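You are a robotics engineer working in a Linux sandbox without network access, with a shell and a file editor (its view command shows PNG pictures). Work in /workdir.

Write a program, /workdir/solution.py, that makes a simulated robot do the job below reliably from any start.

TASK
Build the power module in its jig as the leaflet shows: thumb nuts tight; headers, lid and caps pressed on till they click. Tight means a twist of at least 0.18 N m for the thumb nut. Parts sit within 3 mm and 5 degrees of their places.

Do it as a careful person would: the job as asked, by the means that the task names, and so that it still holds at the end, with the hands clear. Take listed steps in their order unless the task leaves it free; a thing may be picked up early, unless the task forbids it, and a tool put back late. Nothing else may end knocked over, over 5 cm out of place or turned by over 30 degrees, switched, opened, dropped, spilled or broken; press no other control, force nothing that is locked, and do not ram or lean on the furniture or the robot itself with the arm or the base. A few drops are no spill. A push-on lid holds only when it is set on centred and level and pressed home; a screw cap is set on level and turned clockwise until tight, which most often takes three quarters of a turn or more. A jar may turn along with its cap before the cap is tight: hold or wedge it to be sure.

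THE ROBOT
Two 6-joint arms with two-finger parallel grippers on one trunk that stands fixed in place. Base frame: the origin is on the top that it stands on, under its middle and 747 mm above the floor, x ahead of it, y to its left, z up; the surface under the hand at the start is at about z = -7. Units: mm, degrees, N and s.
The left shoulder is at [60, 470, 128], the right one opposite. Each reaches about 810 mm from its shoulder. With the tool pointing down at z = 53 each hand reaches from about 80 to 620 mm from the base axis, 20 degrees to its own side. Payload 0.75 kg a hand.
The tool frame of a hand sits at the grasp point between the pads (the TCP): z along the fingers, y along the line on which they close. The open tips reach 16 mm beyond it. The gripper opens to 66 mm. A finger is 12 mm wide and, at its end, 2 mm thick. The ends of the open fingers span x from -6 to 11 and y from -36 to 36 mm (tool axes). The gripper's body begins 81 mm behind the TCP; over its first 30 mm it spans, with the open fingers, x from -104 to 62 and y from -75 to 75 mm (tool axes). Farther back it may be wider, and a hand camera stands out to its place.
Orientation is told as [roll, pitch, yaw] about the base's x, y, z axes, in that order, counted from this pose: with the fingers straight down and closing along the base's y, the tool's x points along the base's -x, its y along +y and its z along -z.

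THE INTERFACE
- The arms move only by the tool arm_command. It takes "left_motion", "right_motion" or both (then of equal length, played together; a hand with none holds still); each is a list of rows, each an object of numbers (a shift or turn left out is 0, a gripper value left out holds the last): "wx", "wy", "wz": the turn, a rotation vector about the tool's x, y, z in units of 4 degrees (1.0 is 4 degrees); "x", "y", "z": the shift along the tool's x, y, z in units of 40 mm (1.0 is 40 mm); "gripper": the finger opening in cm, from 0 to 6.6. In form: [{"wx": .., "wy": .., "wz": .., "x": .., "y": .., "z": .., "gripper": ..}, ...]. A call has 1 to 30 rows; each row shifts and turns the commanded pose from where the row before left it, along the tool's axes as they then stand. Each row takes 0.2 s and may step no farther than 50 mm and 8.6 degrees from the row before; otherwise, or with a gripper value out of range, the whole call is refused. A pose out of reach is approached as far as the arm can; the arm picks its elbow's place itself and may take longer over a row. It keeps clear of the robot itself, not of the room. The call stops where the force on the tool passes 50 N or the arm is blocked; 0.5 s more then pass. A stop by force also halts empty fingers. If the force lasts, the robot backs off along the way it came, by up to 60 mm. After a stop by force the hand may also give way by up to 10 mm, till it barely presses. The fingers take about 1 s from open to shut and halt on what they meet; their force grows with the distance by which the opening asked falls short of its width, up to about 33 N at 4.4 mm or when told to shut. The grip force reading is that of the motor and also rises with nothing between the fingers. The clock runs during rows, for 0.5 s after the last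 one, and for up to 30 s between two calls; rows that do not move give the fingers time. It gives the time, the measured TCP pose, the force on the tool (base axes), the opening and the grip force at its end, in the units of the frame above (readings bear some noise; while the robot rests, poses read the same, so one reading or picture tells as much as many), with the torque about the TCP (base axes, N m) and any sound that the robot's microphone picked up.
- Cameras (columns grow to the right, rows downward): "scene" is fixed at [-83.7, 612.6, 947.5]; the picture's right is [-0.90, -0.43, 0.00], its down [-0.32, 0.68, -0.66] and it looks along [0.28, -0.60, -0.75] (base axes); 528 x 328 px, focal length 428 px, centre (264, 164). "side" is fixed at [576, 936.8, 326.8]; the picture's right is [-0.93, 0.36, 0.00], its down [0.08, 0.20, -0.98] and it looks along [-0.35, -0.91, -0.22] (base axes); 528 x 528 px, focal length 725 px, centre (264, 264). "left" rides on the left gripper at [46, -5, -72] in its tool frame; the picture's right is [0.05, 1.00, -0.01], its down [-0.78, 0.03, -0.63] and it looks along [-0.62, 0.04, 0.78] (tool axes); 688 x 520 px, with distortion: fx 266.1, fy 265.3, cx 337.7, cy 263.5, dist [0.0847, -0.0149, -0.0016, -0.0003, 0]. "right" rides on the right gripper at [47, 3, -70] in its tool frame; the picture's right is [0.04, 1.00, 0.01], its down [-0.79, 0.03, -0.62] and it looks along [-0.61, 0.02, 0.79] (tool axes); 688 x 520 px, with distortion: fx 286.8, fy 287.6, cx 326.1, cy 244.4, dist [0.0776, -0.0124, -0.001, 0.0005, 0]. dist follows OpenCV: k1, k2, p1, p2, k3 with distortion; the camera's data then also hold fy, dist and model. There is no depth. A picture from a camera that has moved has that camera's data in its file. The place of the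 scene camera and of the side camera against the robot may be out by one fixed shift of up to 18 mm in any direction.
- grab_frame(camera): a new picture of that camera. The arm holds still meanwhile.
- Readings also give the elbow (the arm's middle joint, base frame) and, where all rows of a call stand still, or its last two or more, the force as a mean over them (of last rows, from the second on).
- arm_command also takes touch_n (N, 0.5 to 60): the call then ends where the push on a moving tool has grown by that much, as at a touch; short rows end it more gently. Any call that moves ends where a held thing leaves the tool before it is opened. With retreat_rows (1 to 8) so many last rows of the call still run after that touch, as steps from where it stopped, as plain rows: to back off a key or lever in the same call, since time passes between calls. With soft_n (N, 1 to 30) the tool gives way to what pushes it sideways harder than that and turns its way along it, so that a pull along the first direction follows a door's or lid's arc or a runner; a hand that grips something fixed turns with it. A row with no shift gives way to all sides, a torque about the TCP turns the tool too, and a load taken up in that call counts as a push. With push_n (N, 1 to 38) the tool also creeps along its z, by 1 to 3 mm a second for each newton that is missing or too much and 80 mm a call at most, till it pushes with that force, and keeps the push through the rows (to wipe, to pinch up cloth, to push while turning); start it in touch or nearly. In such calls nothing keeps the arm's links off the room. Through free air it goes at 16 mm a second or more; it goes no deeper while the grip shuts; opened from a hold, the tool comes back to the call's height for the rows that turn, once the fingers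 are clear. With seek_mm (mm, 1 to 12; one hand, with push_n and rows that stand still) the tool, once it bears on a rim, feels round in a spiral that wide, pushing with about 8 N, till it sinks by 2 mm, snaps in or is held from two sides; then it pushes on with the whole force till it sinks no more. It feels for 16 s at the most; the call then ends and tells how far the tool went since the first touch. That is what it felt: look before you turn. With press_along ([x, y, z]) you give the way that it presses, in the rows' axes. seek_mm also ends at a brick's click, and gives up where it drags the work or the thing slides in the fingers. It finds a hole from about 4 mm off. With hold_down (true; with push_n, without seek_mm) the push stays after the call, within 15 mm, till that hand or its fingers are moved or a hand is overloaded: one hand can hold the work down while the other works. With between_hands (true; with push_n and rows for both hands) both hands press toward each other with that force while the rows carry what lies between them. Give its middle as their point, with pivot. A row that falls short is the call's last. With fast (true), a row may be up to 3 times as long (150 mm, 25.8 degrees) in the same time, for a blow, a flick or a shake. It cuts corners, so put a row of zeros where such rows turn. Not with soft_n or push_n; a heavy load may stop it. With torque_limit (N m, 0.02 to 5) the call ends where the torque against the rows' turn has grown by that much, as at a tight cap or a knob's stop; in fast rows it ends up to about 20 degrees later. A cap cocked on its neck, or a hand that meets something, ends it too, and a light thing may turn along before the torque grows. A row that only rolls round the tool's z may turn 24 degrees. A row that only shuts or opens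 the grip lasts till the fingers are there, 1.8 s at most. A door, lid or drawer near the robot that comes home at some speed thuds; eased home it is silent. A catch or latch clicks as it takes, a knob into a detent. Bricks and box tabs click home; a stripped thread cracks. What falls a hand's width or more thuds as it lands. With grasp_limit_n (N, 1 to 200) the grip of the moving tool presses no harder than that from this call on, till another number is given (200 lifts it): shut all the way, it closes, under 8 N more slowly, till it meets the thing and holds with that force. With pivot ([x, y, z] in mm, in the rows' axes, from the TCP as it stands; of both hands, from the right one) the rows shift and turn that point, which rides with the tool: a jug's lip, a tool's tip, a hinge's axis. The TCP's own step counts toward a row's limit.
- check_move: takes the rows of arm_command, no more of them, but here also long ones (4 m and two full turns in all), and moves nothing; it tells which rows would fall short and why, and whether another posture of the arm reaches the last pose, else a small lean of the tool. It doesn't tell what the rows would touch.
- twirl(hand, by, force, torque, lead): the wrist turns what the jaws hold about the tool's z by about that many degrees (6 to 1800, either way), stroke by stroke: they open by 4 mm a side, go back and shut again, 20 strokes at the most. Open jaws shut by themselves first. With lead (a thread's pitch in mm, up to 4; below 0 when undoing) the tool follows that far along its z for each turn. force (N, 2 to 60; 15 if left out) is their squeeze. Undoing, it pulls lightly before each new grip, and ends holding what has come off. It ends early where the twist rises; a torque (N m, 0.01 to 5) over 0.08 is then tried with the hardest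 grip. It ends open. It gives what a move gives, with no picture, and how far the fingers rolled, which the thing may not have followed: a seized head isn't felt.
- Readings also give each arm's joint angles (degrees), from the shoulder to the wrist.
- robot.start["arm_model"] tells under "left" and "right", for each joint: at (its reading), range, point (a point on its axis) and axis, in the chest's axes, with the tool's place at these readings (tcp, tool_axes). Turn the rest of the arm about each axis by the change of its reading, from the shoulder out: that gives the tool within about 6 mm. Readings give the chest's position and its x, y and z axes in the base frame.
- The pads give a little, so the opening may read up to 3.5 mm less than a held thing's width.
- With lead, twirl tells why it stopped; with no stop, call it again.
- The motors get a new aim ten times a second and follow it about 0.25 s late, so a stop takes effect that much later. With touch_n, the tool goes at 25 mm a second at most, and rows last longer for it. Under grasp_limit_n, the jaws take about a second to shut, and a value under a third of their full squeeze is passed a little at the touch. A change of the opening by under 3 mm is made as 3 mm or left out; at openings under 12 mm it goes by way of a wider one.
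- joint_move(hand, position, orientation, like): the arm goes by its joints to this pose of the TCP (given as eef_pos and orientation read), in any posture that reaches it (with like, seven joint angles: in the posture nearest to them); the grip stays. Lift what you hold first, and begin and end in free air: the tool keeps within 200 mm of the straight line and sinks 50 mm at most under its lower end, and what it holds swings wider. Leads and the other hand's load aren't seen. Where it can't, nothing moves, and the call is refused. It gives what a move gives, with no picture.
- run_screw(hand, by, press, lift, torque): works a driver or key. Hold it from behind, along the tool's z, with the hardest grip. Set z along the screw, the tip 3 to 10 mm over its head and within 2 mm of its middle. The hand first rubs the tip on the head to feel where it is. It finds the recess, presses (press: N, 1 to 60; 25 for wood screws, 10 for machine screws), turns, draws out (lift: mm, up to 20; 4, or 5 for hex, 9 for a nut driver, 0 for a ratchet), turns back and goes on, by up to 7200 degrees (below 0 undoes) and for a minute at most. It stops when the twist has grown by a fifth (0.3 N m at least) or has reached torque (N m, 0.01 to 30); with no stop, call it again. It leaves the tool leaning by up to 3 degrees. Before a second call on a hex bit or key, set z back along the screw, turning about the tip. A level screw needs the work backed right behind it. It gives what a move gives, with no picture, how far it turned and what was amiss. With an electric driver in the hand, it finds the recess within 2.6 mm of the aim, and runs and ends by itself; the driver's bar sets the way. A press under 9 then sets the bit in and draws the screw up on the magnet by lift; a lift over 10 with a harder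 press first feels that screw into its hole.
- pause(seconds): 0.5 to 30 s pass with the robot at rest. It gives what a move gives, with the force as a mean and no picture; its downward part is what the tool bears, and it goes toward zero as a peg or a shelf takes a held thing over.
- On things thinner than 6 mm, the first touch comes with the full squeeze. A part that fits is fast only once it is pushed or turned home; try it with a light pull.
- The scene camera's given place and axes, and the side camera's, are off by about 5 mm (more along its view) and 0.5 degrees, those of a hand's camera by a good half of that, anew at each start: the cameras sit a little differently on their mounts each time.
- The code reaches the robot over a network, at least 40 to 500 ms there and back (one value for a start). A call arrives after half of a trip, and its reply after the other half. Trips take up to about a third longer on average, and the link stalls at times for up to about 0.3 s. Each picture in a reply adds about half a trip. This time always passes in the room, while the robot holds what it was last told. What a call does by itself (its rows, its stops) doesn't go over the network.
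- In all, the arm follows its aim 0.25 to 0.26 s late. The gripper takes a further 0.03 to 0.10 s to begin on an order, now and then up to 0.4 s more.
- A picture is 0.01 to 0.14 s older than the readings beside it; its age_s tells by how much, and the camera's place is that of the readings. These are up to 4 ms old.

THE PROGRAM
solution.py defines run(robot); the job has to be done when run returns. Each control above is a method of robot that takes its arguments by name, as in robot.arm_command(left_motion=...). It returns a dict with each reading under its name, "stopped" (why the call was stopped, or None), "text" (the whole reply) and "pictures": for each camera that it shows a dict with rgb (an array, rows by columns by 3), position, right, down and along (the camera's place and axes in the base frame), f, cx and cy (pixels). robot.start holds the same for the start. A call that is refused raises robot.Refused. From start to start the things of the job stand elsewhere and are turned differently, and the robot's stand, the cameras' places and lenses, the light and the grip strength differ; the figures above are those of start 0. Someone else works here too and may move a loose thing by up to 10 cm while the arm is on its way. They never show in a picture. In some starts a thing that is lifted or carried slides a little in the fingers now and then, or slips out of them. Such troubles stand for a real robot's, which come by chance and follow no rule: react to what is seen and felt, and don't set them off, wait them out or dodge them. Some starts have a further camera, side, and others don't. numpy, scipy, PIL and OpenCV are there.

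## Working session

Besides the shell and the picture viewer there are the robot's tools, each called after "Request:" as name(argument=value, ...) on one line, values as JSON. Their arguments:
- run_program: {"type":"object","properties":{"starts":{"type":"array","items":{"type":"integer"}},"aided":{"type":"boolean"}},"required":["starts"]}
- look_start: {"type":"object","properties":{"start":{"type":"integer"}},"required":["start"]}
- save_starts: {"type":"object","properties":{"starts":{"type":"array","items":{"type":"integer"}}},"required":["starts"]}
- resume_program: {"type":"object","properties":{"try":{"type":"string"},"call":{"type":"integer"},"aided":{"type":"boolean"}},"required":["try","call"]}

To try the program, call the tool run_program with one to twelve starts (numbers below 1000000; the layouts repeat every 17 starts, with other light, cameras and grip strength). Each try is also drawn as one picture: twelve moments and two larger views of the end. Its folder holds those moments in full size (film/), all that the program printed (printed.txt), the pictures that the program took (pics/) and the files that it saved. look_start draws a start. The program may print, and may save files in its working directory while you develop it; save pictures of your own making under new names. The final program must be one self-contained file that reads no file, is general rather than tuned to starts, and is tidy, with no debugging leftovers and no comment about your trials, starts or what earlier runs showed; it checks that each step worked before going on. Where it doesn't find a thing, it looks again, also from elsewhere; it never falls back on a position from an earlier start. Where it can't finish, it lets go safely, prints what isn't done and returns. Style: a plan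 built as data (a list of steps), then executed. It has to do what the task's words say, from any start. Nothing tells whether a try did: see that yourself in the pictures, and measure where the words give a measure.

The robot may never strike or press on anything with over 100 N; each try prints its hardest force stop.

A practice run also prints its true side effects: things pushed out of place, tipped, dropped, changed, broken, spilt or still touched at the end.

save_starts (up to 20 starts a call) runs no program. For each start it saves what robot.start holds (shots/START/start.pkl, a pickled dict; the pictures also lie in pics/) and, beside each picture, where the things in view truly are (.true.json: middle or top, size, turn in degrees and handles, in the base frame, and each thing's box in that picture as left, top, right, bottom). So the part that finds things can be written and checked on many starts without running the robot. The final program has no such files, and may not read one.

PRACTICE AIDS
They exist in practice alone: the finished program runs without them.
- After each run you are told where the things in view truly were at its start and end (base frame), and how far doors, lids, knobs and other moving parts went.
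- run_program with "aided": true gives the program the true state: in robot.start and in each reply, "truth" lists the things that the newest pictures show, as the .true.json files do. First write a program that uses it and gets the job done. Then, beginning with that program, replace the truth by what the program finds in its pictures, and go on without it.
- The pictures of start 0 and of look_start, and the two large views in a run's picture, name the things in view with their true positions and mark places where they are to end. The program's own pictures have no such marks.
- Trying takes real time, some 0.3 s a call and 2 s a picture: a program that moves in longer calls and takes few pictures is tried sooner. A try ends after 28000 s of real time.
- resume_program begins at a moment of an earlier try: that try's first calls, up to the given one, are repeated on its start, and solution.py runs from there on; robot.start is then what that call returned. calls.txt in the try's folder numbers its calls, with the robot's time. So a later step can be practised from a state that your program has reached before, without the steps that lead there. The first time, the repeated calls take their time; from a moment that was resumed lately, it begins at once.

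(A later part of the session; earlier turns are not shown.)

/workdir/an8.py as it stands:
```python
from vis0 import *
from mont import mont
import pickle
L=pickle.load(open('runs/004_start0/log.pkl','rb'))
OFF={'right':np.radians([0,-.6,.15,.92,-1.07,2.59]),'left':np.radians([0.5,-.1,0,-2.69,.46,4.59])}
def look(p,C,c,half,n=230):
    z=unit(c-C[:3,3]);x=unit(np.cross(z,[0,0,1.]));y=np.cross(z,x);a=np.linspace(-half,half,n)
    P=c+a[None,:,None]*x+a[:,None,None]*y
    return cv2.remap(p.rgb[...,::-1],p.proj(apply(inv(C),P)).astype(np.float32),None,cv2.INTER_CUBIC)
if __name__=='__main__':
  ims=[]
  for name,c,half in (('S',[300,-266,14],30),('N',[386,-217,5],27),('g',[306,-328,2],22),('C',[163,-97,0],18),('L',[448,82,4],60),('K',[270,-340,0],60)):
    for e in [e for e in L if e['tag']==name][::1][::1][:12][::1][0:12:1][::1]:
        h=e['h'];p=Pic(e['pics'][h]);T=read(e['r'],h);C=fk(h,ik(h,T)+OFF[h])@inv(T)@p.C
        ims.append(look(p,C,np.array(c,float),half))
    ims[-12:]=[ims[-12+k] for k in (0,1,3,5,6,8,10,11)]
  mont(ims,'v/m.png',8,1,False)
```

View /workdir/v/m.png

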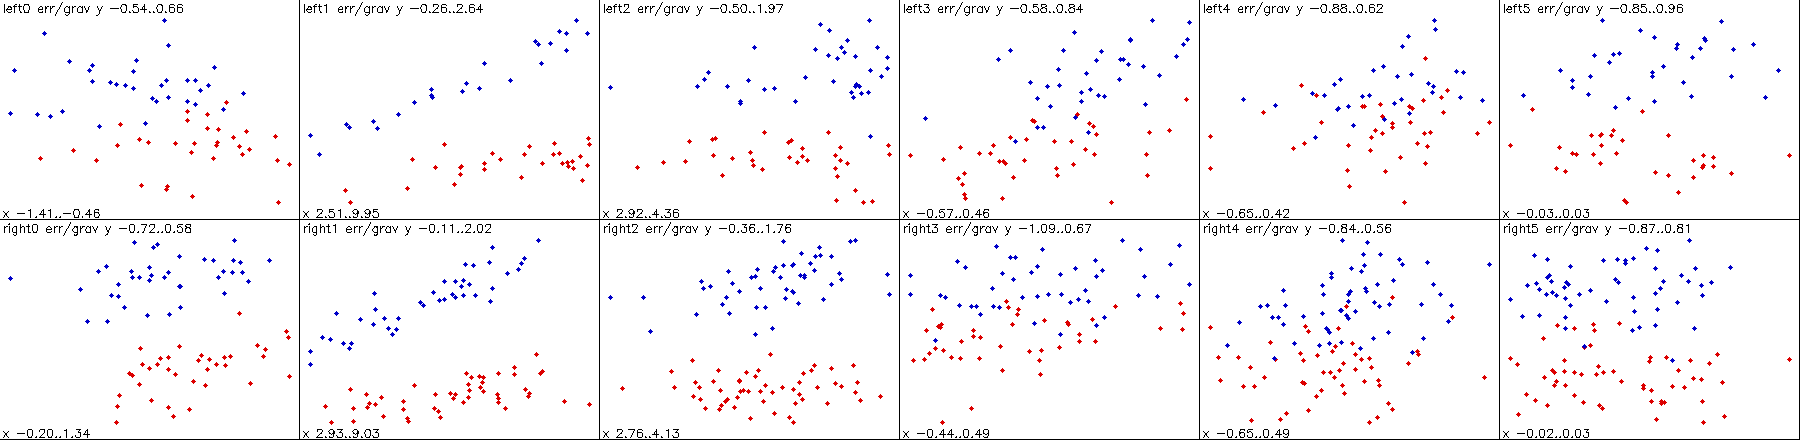

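```bash
cd /workdir; ls; cat kin.py; cat vis0.py
```

```text
__pycache__
an1.py
an10.py
an11.py
an12.py
an13.py
an14.py
an2.py
an3.py
an4.py
an5.py
an6.py
an7.py
an8.py
an9.py
ba.py
jig0.pkl
jig1.pkl
kin.py
mont.py
par1.pkl
par2.pkl
parts.pkl
pics
poses.pkl
poses2.pkl
runs
shots
solution.py
start0
tr.py
v
vis0.py
import numpy as np, cv2
from scipy.spatial.transform import Rotation as Rot
DOWN=np.diag([-1.,1,-1])
def rot(v): return cv2.Rodrigues(np.asarray(v,float))[0]
def rotvec(R): return Rot.from_matrix(R).as_rotvec()
def rpy(r,p,y): return Rot.from_euler('xyz',[r,p,y],degrees=True).as_matrix()@DOWN
def pose(R=np.eye(3),p=(0,0,0)):
    T=np.eye(4);T[:3,:3]=R;T[:3,3]=p;return T
def inv(T): return pose(T[:3,:3].T,-T[:3,:3].T@T[:3,3])
def Rx(a): return rot([a,0,0])
def Ry(a): return rot([0,a,0])
def Rz(a): return rot([0,0,a])
def apply(T,P): return np.asarray(P)@T[:3,:3].T+T[:3,3]
UP=np.array([59.55,0,300.]);FORE=300.;HAND=199.75
SH={'left':np.array([59.9,470.2,128.]),'right':np.array([59.9,-469.8,128.])}
SG={'left':np.array([-1,1,1,-1,1,-1.]),'right':np.ones(6)}
def joints(r,h): return np.radians(np.delete(r[h+'_joint angles'],2))*SG[h]
def chain(h,q):
    p=SH[h];R=np.eye(3);P=[];A=[]
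    for j,(ax,step) in enumerate([(2,None),(1,UP),(1,(0,0,FORE)),(2,None),(1,(0,0,HAND)),(2,None)]):
        P.append(p);A.append(R[:,ax]);R=R@rot(np.eye(3)[ax]*q[j])
        if step is not None: p=p+R@step
    return pose(R,p),np.array(P),np.array(A)
def fk(h,q): return chain(h,q)[0]
def jac(h,q):
    T,P,A=chain(h,q); return np.vstack([np.cross(A,T[:3,3]-P).T,A.T])
def ik(h,T):
    w=T[:3,3]-HAND*T[:3,2]-SH[h];L=np.linalg.norm(UP);o=np.arctan2(UP[0],UP[2])
    q0=np.arctan2(w[1],w[0]);r=np.hypot(w[0],w[1]);d=np.linalg.norm(w)
    c=(d*d-L*L-FORE**2)/(2*L*FORE)
    if abs(c)>1: return None
    e=np.arccos(c);a=np.arctan2(r,w[2])-np.arctan2(FORE*np.sin(e),L+FORE*c)
    M=(Rz(q0)@Ry(a+e)).T@T[:3,:3]
    return np.array([q0,a-o,e+o,np.arctan2(M[1,2],M[0,2]),np.arccos(M[2,2]),np.arctan2(M[2,1],-M[2,0])])
def read(r,h): return pose(rpy(*r[h+'_orientation']),r[h+'_eef_pos'])
def campose(p):
    U,_,V=np.linalg.svd(np.array([p['right'],p['down'],p['along']]).T); return pose(U@V,p['position'])
def KD(p): return np.array([[p['f'],0,p['cx']],[0,p.get('fy',p['f']),p['cy']],[0,0,1]]),np.array(p.get('dist',np.zeros(5)),float)
def rays(p,uv):
    K,D=KD(p);n=cv2.undistortPointsIter(np.array(uv,float).reshape(-1,1,2),K,D,None,None,(3,50,1e-9)).reshape(-1,2)
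    return np.c_[n,np.ones(len(n))]
def onplane(p,uv,z,C=None):
    C=campose(p) if C is None else C
    d=rays(p,uv)@C[:3,:3].T; return C[:3,3]+d*((z-C[2,3])/d[:,2:])
def rows_to(A,B,g=None,step=30,turn=7):
    rv=rotvec(A[:3,:3].T@B[:3,:3]);dp=B[:3,3]-A[:3,3]
    n=int(max(np.ceil(np.linalg.norm(dp)/step),np.ceil(np.degrees(np.linalg.norm(rv))/turn),1))
    rows=[];R=A[:3,:3]
    for i in range(n):
        d=R.T@dp/n/40;w=np.degrees(rv)/n/4
        rows.append(dict(x=d[0],y=d[1],z=d[2],wx=w[0],wy=w[1],wz=w[2]))
        if g is not None: rows[-1]['gripper']=g/10
        R=R@rot(rv/n)
    return rows
from kin import *
def unit(v): return v/np.linalg.norm(v,axis=-1,keepdims=True)
def box(x0,x1,y0,y1): return np.array([[x0,y0],[x1,y0],[x1,y1],[x0,y1]],float)
def cbox(w,d,x=0,y=0): return box(x-w/2,x+w/2,y-d/2,y+d/2)
def disc(d,x=0,y=0): return (x,y,d/2)
def outline(o,step,like=None):
    like=o if like is None else like
    if isinstance(o,tuple):
        n=max(10,int(6.3*like[2]/min(step,2.5)));a=np.arange(n)*2*np.pi/n;N=np.c_[np.cos(a),np.sin(a)]
        return o[:2]+o[2]*N,N
    P=[];N=[]
    for a,b,l in zip(o,np.roll(o,-1,0),np.linalg.norm(like-np.roll(like,-1,0),axis=1)):
        n=max(3,int(l/step));t=(np.arange(n)+.75)/(n+.5);P.append(a+t[:,None]*(b-a));d=unit(b-a);N.append(np.tile([d[1],-d[0]],(n,1)))
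    return np.vstack(P),np.vstack(N)
def lift(P,z): return np.c_[P,np.full(len(P),float(z))]
Z=np.array([0,0,1.])
class Shape:
    def __init__(s,solids,marks=(),step=3,like=None):
        s.solids=solids;s.marks=marks;E=[];s.cyl=[];pl=[];s.first=[];like=like or s
        for (o,z0,z1,*fl),lk in zip(solids,like.solids):
            fl=fl[0] if fl else 'tbs'
            P,N=outline(o,step,lk[0]);N=lift(N,0);T=np.cross(Z,N)
            if 't' in fl: E.append(np.c_[lift(P,z1),T,N,0*N+Z])
            if 'b' in fl: E.append(np.c_[lift(P,z0),T,N,0*N-Z])
            k=int((lk[2]-lk[1])/min(step,2.5));zs=z0+(z1-z0)*(np.arange(k)+.75)/(k+.5) if k>1 and 's' in fl else []
            if isinstance(o,tuple):
                s.cyl+=[(*o,z,sg) for z in zs for sg in (-1,1)]
                a=np.arange(12)*np.pi/6;n=np.c_[np.cos(a),np.sin(a)];d=n@o[:2]+o[2]*.965
            else:
                e=unit(np.roll(o,-1,0)-o);n=np.c_[e[:,1],-e[:,0]];d=(n*o).sum(1)
                for z in zs: E.append(np.c_[lift(o,z),0*lift(o,0)+Z,lift(n,0),lift(np.roll(n,1,0),0)])
            s.first.append(sum(map(len,pl)));pl.append(np.vstack([np.c_[lift(n,0),d],[0,0,1,z1],[0,0,-1,-z0]]))
        for (o,z,*f),lk in zip(marks,like.marks):
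            P,N=outline(o,step,lk[0]);N=lift(N,0);f=Z*(f[0] if f else 1);E.append(np.c_[lift(P,z),np.cross(Z,N),0*N+f,0*N+f])
        s.E=np.vstack(E);s.cyl=np.array(s.cyl).reshape(-1,5);s.planes=np.vstack(pl)
    def hides(s,P,eye,grow=-.15):
        a=P@s.planes[:,:3].T-s.planes[:,3]-grow;b=(eye-P)@s.planes[:,:3].T
        b=np.where(abs(b)<1e-9,1e-9,b);t=-a/b
        lo=np.maximum.reduceat(np.where(b<0,t,0),s.first,1);hi=np.minimum.reduceat(np.where(b>0,t,1),s.first,1)
        return (np.maximum(lo,0)<np.minimum(hi,1)).any(1)
    def edges(s,eye,test=True):
        P,T=s.E[:,:3],s.E[:,3:6];v=unit(eye-P);a=(v*s.E[:,6:9]).sum(1);b=(v*s.E[:,9:]).sum(1)
        ok=np.maximum(a,b)>.08
        c=s.cyl;d=eye[:2]-c[:,:2];ang=np.arctan2(d[:,1],d[:,0])+c[:,4]*np.arccos(np.minimum(1,c[:,2]/(np.hypot(*d.T)+1e-9)))
        Q=np.c_[c[:,0]+c[:,2]*np.cos(ang),c[:,1]+c[:,2]*np.sin(ang),c[:,3]]
        P=np.vstack([P,Q]);T=np.vstack([T,0*Q+Z]);ok=np.r_[ok,np.ones(len(Q),bool)]
        if test:
            ok&=abs((unit(eye-P)*T).sum(1))<.97
            ok[ok]=~s.hides(P[ok],eye)
        return P,T,ok
class Pic:
    def __init__(s,p):
        s.K,s.D=KD(p);s.rgb=p['rgb'];s.C=campose(p)
    def proj(s,X):
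        D=s.D;n=X[...,:2]/np.maximum(X[...,2:],1e-3);x,y=n[...,0],n[...,1];r=np.minimum(x*x+y*y,4);k=1+D[0]*r+D[1]*r*r
        return np.stack([(x*k+2*D[2]*x*y+D[3]*(r+2*x*x))*s.K[0,0]+s.K[0,2],(y*k+D[2]*(r+2*y*y)+2*D[3]*x*y)*s.K[1,1]+s.K[1,2]],-1)
    def prep(s):
        s.f=cv2.GaussianBlur(s.rgb.astype(np.float32),(0,0),.6)
        gx=cv2.Sobel(s.f,-1,1,0)/8;gy=cv2.Sobel(s.f,-1,0,1)/8
        s.J=np.dstack([(gx*gx-gy*gy).sum(2),2*(gx*gy).sum(2)]);s.J/=(np.linalg.norm(s.J,axis=2,keepdims=True)+100)
        s.dark=cv2.dilate(cv2.morphologyEx((s.f.max(2)<48).astype(np.uint8),cv2.MORPH_OPEN,np.ones((9,9))),np.ones((15,15)))>0
    def free(s): del s.f,s.J,s.dark
    def samples(s,sh,M,dark=True):
        P,T,ok=sh.edges(inv(M)[:3,3]);X=apply(M,P);u=s.proj(X);t=unit(s.proj(X+.1*T@M[:3,:3].T)-u+1e-12);n=np.c_[t[:,1],-t[:,0]]
        H,W=s.rgb.shape[:2];ok&=(X[:,2]>10)&(u>4).all(1)&(u<[W-5,H-5]).all(1)
        i=np.flatnonzero(ok)
        if dark: i=i[~s.dark[u[i,1].astype(int),u[i,0].astype(int)]]
        return i,X[i],u[i],n[i]
    def shift(s,u,n,r):
        J=np.pad(s.J,((r,r),(r,r),(0,0)));S=0
        for (x,y),(a,b) in zip(np.rint(u).astype(int),n): S=S+J[y:y+2*r+1,x:x+2*r+1]@np.float32([a*a-b*b,2*a*b])
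        S=cv2.GaussianBlur(S,(0,0),1.5 if r>12 else .7);k=np.unravel_index(S.argmax(),S.shape);return np.array(k[::-1])-r,S.max()/len(u)
    def match(s,u,n,r):
        d=np.arange(-r-1,r+1.01,.5);t=np.c_[-n[:,1],n[:,0]]
        pr=sum(cv2.remap(s.f,(u[:,None]+d[:,None]*n[:,None]+k*t[:,None]).astype(np.float32),None,cv2.INTER_CUBIC) for k in (-1,0,1))/3
        g=np.linalg.norm(pr[:,2:]-pr[:,:-2],axis=2);a,b,c=g[:,:-2],g[:,1:-1],g[:,2:];d=d[2:-2]
        sc=np.where((b>=a)&(b>c),np.sqrt(b)*np.exp(-.5*(d/(.6*r))**2),0);k=sc.argmax(1);j=np.arange(len(u))
        a,b,c=a[j,k],b[j,k],c[j,k];off=d[k]+.25*(a-c)/np.minimum(a-2*b+c,-1e-6)
        return np.clip(off,-r-1,r+1),np.where(sc[j,k]>0,b*b/(b*b+150),0)*(b>3)
    def jac(s,X,n):
        u=s.proj(X);G=np.stack([((s.proj(X+e)-u)*n).sum(1) for e in np.eye(3)*.01],1)*100
        return np.c_[G,np.cross(X,G)]
    def draw(s,items,k=2,dark=False):
        im=cv2.resize(s.rgb[...,::-1],None,fx=k,fy=k,interpolation=cv2.INTER_CUBIC)
        for sh,M in items:
            for p in s.samples(sh,M,dark)[2]: cv2.circle(im,tuple(np.rint(((p+.5)*k-.5)*16).astype(int)),16,(255,0,255),-1,cv2.LINE_AA,4)
        return im
def twist(x): return pose(rot(x[3:6]),x[:3])
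def untwist(T): return np.r_[T[:3,3],rotvec(T[:3,:3])]
def track(p,items,V,radii=(6,4,3,2,2),r0=0,sig=(10,.05),dark=True):
    """V: world to camera"""
    tot=np.zeros(6);L0=np.diag(np.repeat(sig,3)**-2.)
    for it,r in enumerate(radii):
        S=[p.samples(sh,V@T,dark) for sh,T in items];X,u,n=[np.vstack([a[k] for a in S]) for k in (1,2,3)]
        if len(u)<20: return None
        sft=p.shift(u,n,r0)[0] if r0 and it==0 else np.zeros(2)
        off,w=p.match(u+sft,n,r);off+=n@sft;J=p.jac(X,n);x=np.zeros(6);e=off-n@sft
        for _ in range(5):
            W=w/(1+(e/(.25*r))**2)**2;H=J.T@(J*W[:,None])/.25;x=np.linalg.solve(H+L0,J.T@(W*off)/.25-L0@tot);e=off-J@x
        V=twist(x)@V;tot+=x
    k=np.cumsum([0]+[len(a[0]) for a in S]);m=u+off[:,None]*n
    return V,H,W.sum()/len(W),[(a[0],m[i:j],n[i:j],w[i:j]) for a,i,j in zip(S,k,k[1:])]
def bundle(build,par,pics,Vs,obs,fixed=(),prior=3.):
    names=[k for k in par if k not in fixed];base=build(par,None)
    alt=[build({**par,k:par[k]+.01},base) for k in names];A=np.eye(len(names))/prior**2;b=np.zeros(len(names));es=[]
    for p,V,ob in zip(pics,Vs,obs):
        if ob is None: continue
        pts=lambda items:np.vstack([apply(V@T,sh.edges(inv(V@T)[:3,3],False)[0][o[0]]) for (sh,T),o in zip(items,ob)])
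        X=pts(base);m,n=[np.vstack([o[k] for o in ob]) for k in (1,2)];w=np.concatenate([o[3] for o in ob])
        e=((m-p.proj(X))*n).sum(1);W=w/(1+(e/.8)**2)/.25;J=p.jac(X,n);G=np.stack([((pts(a)-X)*J[:,:3]).sum(1)*100 for a in alt],1)
        Hi=np.linalg.inv(J.T@(J*W[:,None])+np.eye(6)*1e-3);B=G.T@(J*W[:,None])
        A+=G.T@(G*W[:,None])-B@Hi@B.T;b+=G.T@(W*e)-B@Hi@J.T@(W*e);es.append(e[w>.5])
    x=np.linalg.solve(A,b);print('median |e|',np.median(abs(np.concatenate(es))).round(3),'views',len(es))
    return {**par,**{k:par[k]+v for k,v in zip(names,x)}}
```

```bash
cd /workdir; cat ba.py an3.py an9.py an12.py solution.py
```

```text
from vis0 import *
import pickle
np.set_printoptions(precision=2,suppress=True,linewidth=200)
U=np.array([1,1,1,np.pi/180,np.pi/180,np.pi/180])
def load(runs):
    W=[]
    for run in runs:
        for e in pickle.load(open(f'runs/{run}/log.pkl','rb')):
            if 'pics' in e:
                h=e['h'];p=Pic(e['pics'][h]);p.h=h;p.T=read(e['r'],h);p.tag=e.get('tag','');p.g=e['r'][h+'_grip_width'];W.append(p)
    for h in SH:
        O=[p for p in W if p.h==h];X=twist(np.mean([untwist(inv(p.T)@p.C) for p in O],0))
        for p in O: p.X=X;p.q=(ik(h,p.T)+ik(h,p.C@inv(X)))/2;p.gr=grav(h,p.q)
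    return W
def vec(d,k,n=6): return np.array([d.get(f'{k}{i}',0.) for i in range(n)])
def grav(h,q):
    T,P,A=chain(h,q)
    coms=[(1,.8,P[1]+.68*(P[2]-P[1])),(2,.32,P[2]+.35*(P[4]-P[2])),(3,.41,P[2]+.84*(P[4]-P[2])),(4,.115,P[4]+.23*(T[:3,3]-P[4])),(5,.84,apply(T,[-10,0,-95]))]
    return np.array([sum(m*np.cross(c-P[j],[0,0,-9.81e-3])@A[j] for k,m,c in coms if k>=j) for j in range(6)])
def view(d,p): return inv(pose(p=SH[p.h])@twist(vec(d,p.h+'b')*U)@pose(p=-SH[p.h])@fk(p.h,p.q+np.radians(vec(d,p.h+'o')+vec(d,p.h+'f')*p.gr))@p.X@twist(vec(d,p.h+'c')*U))
def solve(build,par,W,its,fixed=(),sig=(.15,.0005),dark=True,prior={},verbose=True):
    for radii,r0,sg in its:
        names=[k for k in par if k not in fixed];base=build(par,None);pa=[{**par,k:par[k]+.01} for k in names]
        alt=[base if k.startswith(('left','right')) else build(d,base) for k,d in zip(names,pa)]
        A=np.diag([prior.get(k,5.)**-2 for k in names]);b=np.array([-par[k]/prior[k]**2 if k in prior else 0. for k in names]);es=[];dv=[]
        for p in W:
            V=view(par,p);p.prep();r=track(p,base,V,radii,r0,sg,dark);p.free();p.sc=r[2] if r else 0
            if not r or r[2]<.3: continue
            ob=r[3];dv.append(untwist(r[0]@inv(V))/U);p.V=r[0];p.H=r[1]
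            pts=lambda items:np.vstack([apply(T,sh.edges(inv(V@T)[:3,3],False)[0][o[0]]) for (sh,T),o in zip(items,ob)])
            Pw=pts(base);X=apply(V,Pw);m,n=[np.vstack([o[k] for o in ob]) for k in (1,2)];w=np.concatenate([o[3] for o in ob])
            e=((m-p.proj(X))*n).sum(1);e1=((m-p.proj(apply(r[0],Pw)))*n).sum(1);Wt=w/(1+(e1/(.35*radii[-1]))**2)/.25;J=p.jac(X,n)
            G=np.stack([0*e if k.startswith('left' if p.h=='right' else 'right') else (((apply(view(d,p),Pw) if a is base else apply(V,pts(a)))-X)*J[:,:3]).sum(1)*100 for a,d,k in zip(alt,pa,names)],1)
            Hi=np.linalg.inv(J.T@(J*Wt[:,None])+np.diag(np.repeat(sig,3)**-2.));B=G.T@(J*Wt[:,None])
            A+=G.T@(G*Wt[:,None])-B@Hi@B.T;b+=G.T@(Wt*e)-B@Hi@J.T@(Wt*e);es.append(np.c_[e,e1][w>.5])
        x=np.linalg.solve(A,b);par={**par,**{k:par[k]+v for k,v in zip(names,x)}}
        if verbose: print('median |e|',np.median(abs(np.vstack(es)),0),'views',len(es),'dv',np.median(np.abs(dv),0)*1.5)
    sd=np.sqrt(np.diag(np.linalg.inv(A)));print(' '.join('%s=%.2f(%.2f)'%(k,par[k],s) for k,s in zip(names,sd)),'| e',np.median(abs(np.vstack(es)),0),len(es))
    return par
from vis0 import *
from mont import mont
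from an2 import rect
import pickle
np.set_printoptions(precision=2,suppress=True,linewidth=200)
par=dict(sx=91,sy=36,sd=8,zs=7,zb=6,bl=146,bw=32,zt=21,st=66,sdia=5,sz=38,lw=64,lh=12,ly=-36,tx=-59,tw=18,ty0=-30,ty1=-43)
def jig(d,like=None):
    g=type('o',(),d)
    return Shape([(cbox(g.bl,g.bw),g.zb,g.zt,'t')]+[(disc(g.sdia,k*g.st),g.zt,g.sz,'s') for k in (-1,1)],
      [(disc(g.sd,a*g.sx,b*g.sy),g.zs) for a in (-1,1) for b in (-1,1)]+[(cbox(g.lw,g.lh,0,g.ly),g.zb),(np.array([[g.tx-g.tw/2,g.ty0],[g.tx,g.ty1],[g.tx+g.tw/2,g.ty0]]),g.zb)],3,like)
TJ=pose(Rz(np.radians(-102)),[250,-75,-7.3])
def build(d,like): return [(jig(d,like and like[0][0]),TJ)]
if __name__=='__main__':
    L=[e for e in pickle.load(open(f'runs/003_start0/log.pkl','rb')) if 'pics' in e]
    idx=list(range(0,40))+list(range(88,128));pics=[Pic(L[i]['pics'][L[i]['h']]) for i in idx];Vs=[inv(p.C) for p in pics]
    for it in range(6):
        items=build(par,None);obs=[];sc=[]
        for i,p in enumerate(pics):
            p.prep();r=track(p,items,inv(p.C),(8,6,5,4,3),45) if it in (0,3) else track(p,items,Vs[i],(4,3) if it<3 else (3,2));p.free()
            if r: Vs[i]=r[0]
            sc.append(r[2] if r else 0);obs.append(r[3] if r and r[2]>(.3 if it<2 else .6) else None)
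        par=bundle(build,par,pics,Vs,obs,('zb','sx'));print({k:round(float(v),2) for k,v in par.items()})
    print(np.array(sc))
    pickle.dump((par,idx,Vs,sc),open('jig0.pkl','wb'))
    for i,p,V in list(zip(idx,pics,Vs))[::6]:
        T=read(L[i]['r'],L[i]['h']);Tt=inv(V)@inv(p.C)@T
        print(i,np.degrees(ik(L[i]['h'],T)).round(0),Tt[:3,3]-T[:3,3],np.degrees(rotvec(Tt[:3,:3]@T[:3,:3].T)),np.degrees(rotvec(T[:3,:3].T@Tt[:3,:3])))
    R=[rect(L[i]['pics'][L[i]['h']],inv(V),TJ@pose(p=(0,0,5)),(-450,450,-150,300),.6) for i,V,s in zip(idx,Vs,sc) if s>.7]
    R=np.array(R[::2],np.float32);R[R.max(3)<45]=np.nan
    cv2.imwrite('v/m.png',np.nan_to_num(np.nanmean(R,0)))
from ba import *
from an3 import jig
def trays(d,like=None):
    g=type('o',(),d)
    return Shape([(cbox(g.kw,g.kd,g.kx+k*g.kp,g.ky),g.tz,g.kz,'t') for k in (-1,0,1)]+[(cbox(g.rw,g.rl,g.rx+k*g.rp,g.ry),g.tz,g.rz,'tb') for k in (-1,1)]+[(cbox(175,85,-268,-8),9,16,''),(cbox(125,55,-198,155),4,22,''),(cbox(90,60,-250,-75),4,25,''),(cbox(60,60,180,90),4,8,''),(cbox(90,120,340,-30),4,12,'')]
      +[(cbox(g.lW,g.lD,g.lx,g.lyy),0,g.tz,'t'),(cbox(g.qW,g.qD,g.qx,g.qy),0,g.tz,'t')],
      [(disc(g.td,g.lx+a*g.lsx,g.lyy+b*g.lsy),g.tzs) for a in (-1,1) for b in (-1,1)]+[(disc(g.td,g.qx+a*g.qsx,g.qy+b*g.qsy),g.tzs) for a,b in ((-1,-1),(-1,1),(1,1))]+[(cbox(g.qlw,g.qlh,g.qx,g.qly),g.tz)]+[(disc(g.pd,g.px+k*g.pp,g.py),g.pz) for k in (-1,1)],4,like)
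def TJ(d): return pose(Rz(np.radians(d['ja']))@rot(np.radians([d['jr'],d['jp'],0])),[d['jx'],d['jy'],d['jz']])
def build1(d,like): return [(jig(d,like and like[0][0]),TJ(d))]
def build(d,like): return build1(d,like)+[(trays(d,like and like[1][0]),TJ(d))]
if __name__=='__main__':
    W=load(['003_start0','004_start0']);W=W[:60]+W[88:148]+[p for p in W[176:] if p.tag not in('rest','fing')]
    par={k:v*1.046 for k,v in pickle.load(open('jig0.pkl','rb'))[0].items()};par.update(zb=6,zs=7.2,zt=19.8,bl=159,sz=36,jx=250,jy=-67,jz=-3,ja=-103.3,jr=0,jp=0)
    for h,o in (('right',[1,-.6,.15,.92,-1.07,2.59]),('left',[1.9,-.1,0,-2.69,.46,4.59])):
        for i in range(6): par[f'{h}o{i}']=o[i];par[f'{h}c{i}']=0
    pr={f'{h}c{i}':3 if i<3 else .3 for h in SH for i in range(6)}
    Wj=W[:40]+W[60:100]+[p for p in W if p.tag=='J']
    par=solve(build1,par,Wj,[((8,6,5,4,3),40,(20,.1))]*2,[k for k in par if not k.startswith(('left','right','j'))],prior=pr)
    par=solve(build1,par,Wj,[((4,3),0,(1,.005))]*3+[((2,),0,(.3,.001))]*2,['zb','sz'],prior=pr)
    pickle.dump(par,open('par1.pkl','wb'))
    from an2 import rect
    R=[]
    for p in W[::3]:
        u,v=np.meshgrid(np.arange(-400,400,.5),np.arange(220,-120,-.5));P=apply(TJ(par),np.stack([u,v,0*u+5.],-1));V=view(par,p);X=apply(V,P)
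        im=cv2.remap(p.rgb[...,::-1],p.proj(X).astype(np.float32),None,cv2.INTER_LINEAR).astype(np.float32);w=(im.max(2)>40)*(inv(V)[2,3]/np.linalg.norm(X,axis=2))**10
        R=[R[0]+im*w[...,None],R[1]+w] if R else [im*w[...,None],w+1e-12]
    cv2.imwrite('v/m.png',R[0]/R[1][...,None])
from an9 import *
from an8 import look
from mont import mont
import sys
W=load(['004_start0'])
arm={k:v for k,v in pickle.load(open('par2.pkl','rb')).items() if k.startswith(('left','right'))}
def TP(d): return pose(Rz(np.radians(d['A']))@Ry(np.radians(d['B']))@Rx(np.radians(d['G'])),[d['X'],d['Y'],d['Z']])
def mk(f):
    def build(d,like):
        g=type('o',(),d);s,m,st,c=f(g);return [(Shape(s,m,st,like and like[0][0]),TP(d)@pose(p=(0,0,-c)))]
    return build
M={
'P':(lambda g:([(cbox(g.l,g.w),0,g.h)],[(disc(g.d,k*g.s),g.h) for k in(-1,1)],4,2),dict(l=156,w=51.4,h=3.8,d=6.8,s=68.4,X=313,Y=196,Z=10,A=-92,B=0,G=0)),
'H':(lambda g:([(cbox(g.l,g.w),0,g.h,'ts'),(cbox(g.el,g.ew),0,g.eh,'ts')],[(disc(g.d,k*g.s),g.eh) for k in(-1,1)]+[(cbox(g.bw,g.bd,k*g.p,g.by),g.h) for k in(-1,0,1)]+[(cbox(g.sw,g.sd,k*g.sp,g.sy),g.h) for k in(-1,0,1)],3,7.6),dict(l=106,w=51.4,h=15.2,el=156,ew=34,eh=7,d=6.8,s=68.4,bw=31.5,bd=35,p=34,by=5.5,sw=18,sd=8.5,sp=34,sy=-19.5,X=199,Y=226,Z=9,A=133,B=5,G=0)),
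'L':(lambda g:([(cbox(g.l,g.w),g.z,g.h)],[(disc(g.d,k*g.p,g.y),g.h) for k in(-1,0,1)]+[(cbox(g.lw,g.lh,0,g.ly),g.h)],3,7),dict(l=106,w=39,h=14,z=9,d=13,p=34,y=7,lw=68,lh=13,ly=-10,X=448,Y=82,Z=6,A=-96,B=5,G=0)),
'S':(lambda g:([(cbox(g.l,g.w),0,g.z,'t'),(disc(g.d,0,g.y),g.z,g.h,'sb')],[(disc(g.td,0,g.y),g.th),(cbox(g.il,g.iw),g.z)]+[(cbox(g.c,g.c,k*g.cx,g.cy),g.cz) for k in (-1,1)],2,17.5),dict(l=29.4,w=33.2,z=1.5,d=11,y=6,h=32,td=8,th=35,il=26,iw=30,c=7.5,cx=6.5,cy=-6,cz=2,X=300,Y=-266,Z=18,A=-151,B=0,G=0)),
'N':(lambda g:([(disc(g.d),0,g.z,'sb'),(disc(g.D),g.z,g.h)],[(disc(g.b),0,-1),(disc(g.b),g.h)],2,16.5),dict(d=14,D=25,z=21,h=33,b=6,X=386,Y=-217,Z=7,A=-51+180,B=0,G=90)),
'g':(lambda g:([(cbox(g.l,g.w),g.z,g.h,'ts'),(cbox(g.l2,g.w2),0,g.z,'b')],[],1.5,12.5),dict(l=17.2,w=7.6,h=24.8,z=1.5,l2=15.5,w2=6,X=306,Y=-328,Z=4,A=152,B=0,G=90)),
'C':(lambda g:([(disc(g.d),0,g.z,'sbt')],[(disc(g.td),g.h)],2,6.8),dict(d=18,z=12.5,h=13.6,td=16,X=163,Y=-97,Z=1,A=0,B=0,G=0)),
}
FIX={'P':[],'H':['h'],'L':['h'],'S':['z','h'],'N':['B'],'g':['z'],'C':['A']}
if __name__=='__main__':
  ims=[];res={}
  for k,(f,par) in M.items():
    w=[p for p in W if p.tag==k];b=mk(f);print(k);par={**par,**arm}
    par=solve(b,par,w,[((6,4,3),10,(3,.005))]*3,[n for n in par if n not in 'XYZABG']+FIX[k],dark=k!='L',verbose=False)
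    par=solve(b,par,w,[((5,4),0,(.5,.001))]*3+[((2,),0,(.3,.001))]*4,list(arm)+FIX[k],sig=(.25,.0007),dark=k!='L',verbose=False);res[k]=par
    for p in w[::4]:
        it=[(s,view(par,p)@T) for s,T in b(par,None)];u=p.samples(*it[0],False)[2];c=(u.min(0)+u.max(0))/2;r=np.ptp(u,axis=0).max()*.6;sc=int(np.ceil(150/r))
        ims.append(cv2.resize(cv2.getRectSubPix(p.draw(it,sc),(int(2*r*sc),)*2,tuple(c*sc)),(300,300),interpolation=cv2.INTER_AREA)[::-1,::-1])
  mont(ims,'v/m.png',6,1,False);pickle.dump(res,open('parts.pkl','wb'))
import sys; sys.path.insert(0,'/workdir')
import pickle,time
from kin import *
np.set_printoptions(precision=2,suppress=True,linewidth=200)
LOG=[]
OFF={'right':np.radians([0,-.6,.15,.92,-1.07,2.59]),'left':np.radians([0.5,-.1,0,-2.69,.46,4.59])}
def run(robot):
    last=robot.start
    cmd={h:read(last,h) for h in ('left','right')}
    def go(h,T,g=None,hold=1,tag=''):
        nonlocal last
        rows=rows_to(cmd[h],T,g,40,8)+[dict(x=0)]*hold
        for k in range(0,len(rows),30): last=robot.arm_command(**{h+'_motion':rows[k:k+30]})
        cmd[h]=T
        if last['stopped']: print(last['stopped']);cmd[h]=read(last,h)
        LOG.append(dict(h=h,cmd=T,r=last,tag=tag))
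    def jm(h,T):
        nonlocal last
        t=time.time();c=last['clock']
        last=robot.joint_move(hand=h,position=list(T[:3,3]),orientation=list(Rot.from_matrix(T[:3,:3]@DOWN).as_euler('xyz',degrees=True)))
        cmd[h]=T;LOG.append(dict(h=h,cmd=T,r=last,tag='jm'))
        print('jm',last['clock']-c,time.time()-t,np.degrees(joints(last,h)-ik(h,T)),last['stopped'],[k for k in last if not k.startswith(('left_','right_'))])
    def pic(c):
        LOG[-1].setdefault('pics',{})[c]=robot.grab_frame(camera=c)['pictures'][c]
    rng=np.random.default_rng(1)
    for h,parts in (('right',dict(S=[300,-266,14],N=[386,-217,5],g=[306,-328,2],C=[163,-97,0],K=[262,-340,0],J=[250,-80,10])),('left',dict(P=[313,196,8],H=[199,226,7],L=[448,82,4],J=[250,-80,10]))):
        home=cmd[h]
        T=pose(rpy(0,0,0),[250,-80 if h=='right' else 60,150]);jm(h,T);go(h,T);print(np.degrees(joints(last,h)-ik(h,T)))
        for i in range(6): go(h,T,hold=0,tag='rest');pic(h)
        q=ik(h,T)
        for d in [.15]*14+[-.15]*18+[.3]*8:
            q=q+np.radians(d);go(h,fk(h,q),hold=0,tag='ramp')
        for name,c in parts.items():
            c=np.array(c,float);views=[]
            while len(views)<12:
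                az=np.arctan2(*(c-SH[h])[1::-1]);yaw=rng.uniform(-2.7,2.7)
                R=Rz(az+yaw)@Ry(rng.uniform(-0.7,0.5))@Rx(rng.uniform(-0.3,0.3))@DOWN
                d=rng.uniform(115,150)+(25 if name in 'PHLKJ' else 0)
                p=c-R@(np.array([46,0,-72])+d*np.array([-0.15,0,0.99]))
                T=pose(R,p);q=ik(h,T)
                if q is None or q[2]<np.radians(35) or not .35<q[4]<2.1 or abs(q[3])>1.4 or abs(q[5])>2.8: continue
                B=apply(T,[[0,36,16],[0,-36,16],[62,0,-75],[-104,0,-105],[20,75,-81],[20,-75,-81],[-20,75,-81],[-20,-75,-81],[0,0,-200]])
                if B[:,2].min()<(42 if name in 'SNgKJ' else 30) or np.hypot(*B[:,:2].T).min()<130 or (B[:,0]-.2*B[:,1]-.5*B[:,2]).max()>460 or np.hypot(*(B-SH[h])[:,:2].T).min()<150: continue
                views.append((q[5],q))
            for _,q in sorted(views,key=lambda v:v[0]*(1 if ik(h,cmd[h])[5]<0 else -1)):
                T=fk(h,q-OFF[h]);M=fk(h,(q+ik(h,cmd[h]))/2);M[2,3]+=25
                if ik(h,M) is not None: go(h,M,hold=0)
                go(h,T,hold=2,tag=name);pic(h)
        go(h,pose(cmd[h][:3,:3],cmd[h][:3,3]+[0,0,60]))
        jm(h,pose(rpy(0,0,0),[330,-430 if h=='right' else 430,150]))
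        go(h,pose(rpy(0,50,0),[330,-560 if h=='right' else 430,110]))
        for g in (50,40,30,20,10,0,66): go(h,cmd[h],g,4,tag='fing');pic(h)
        jm(h,home)
    pickle.dump(LOG,open('log.pkl','wb'))
```

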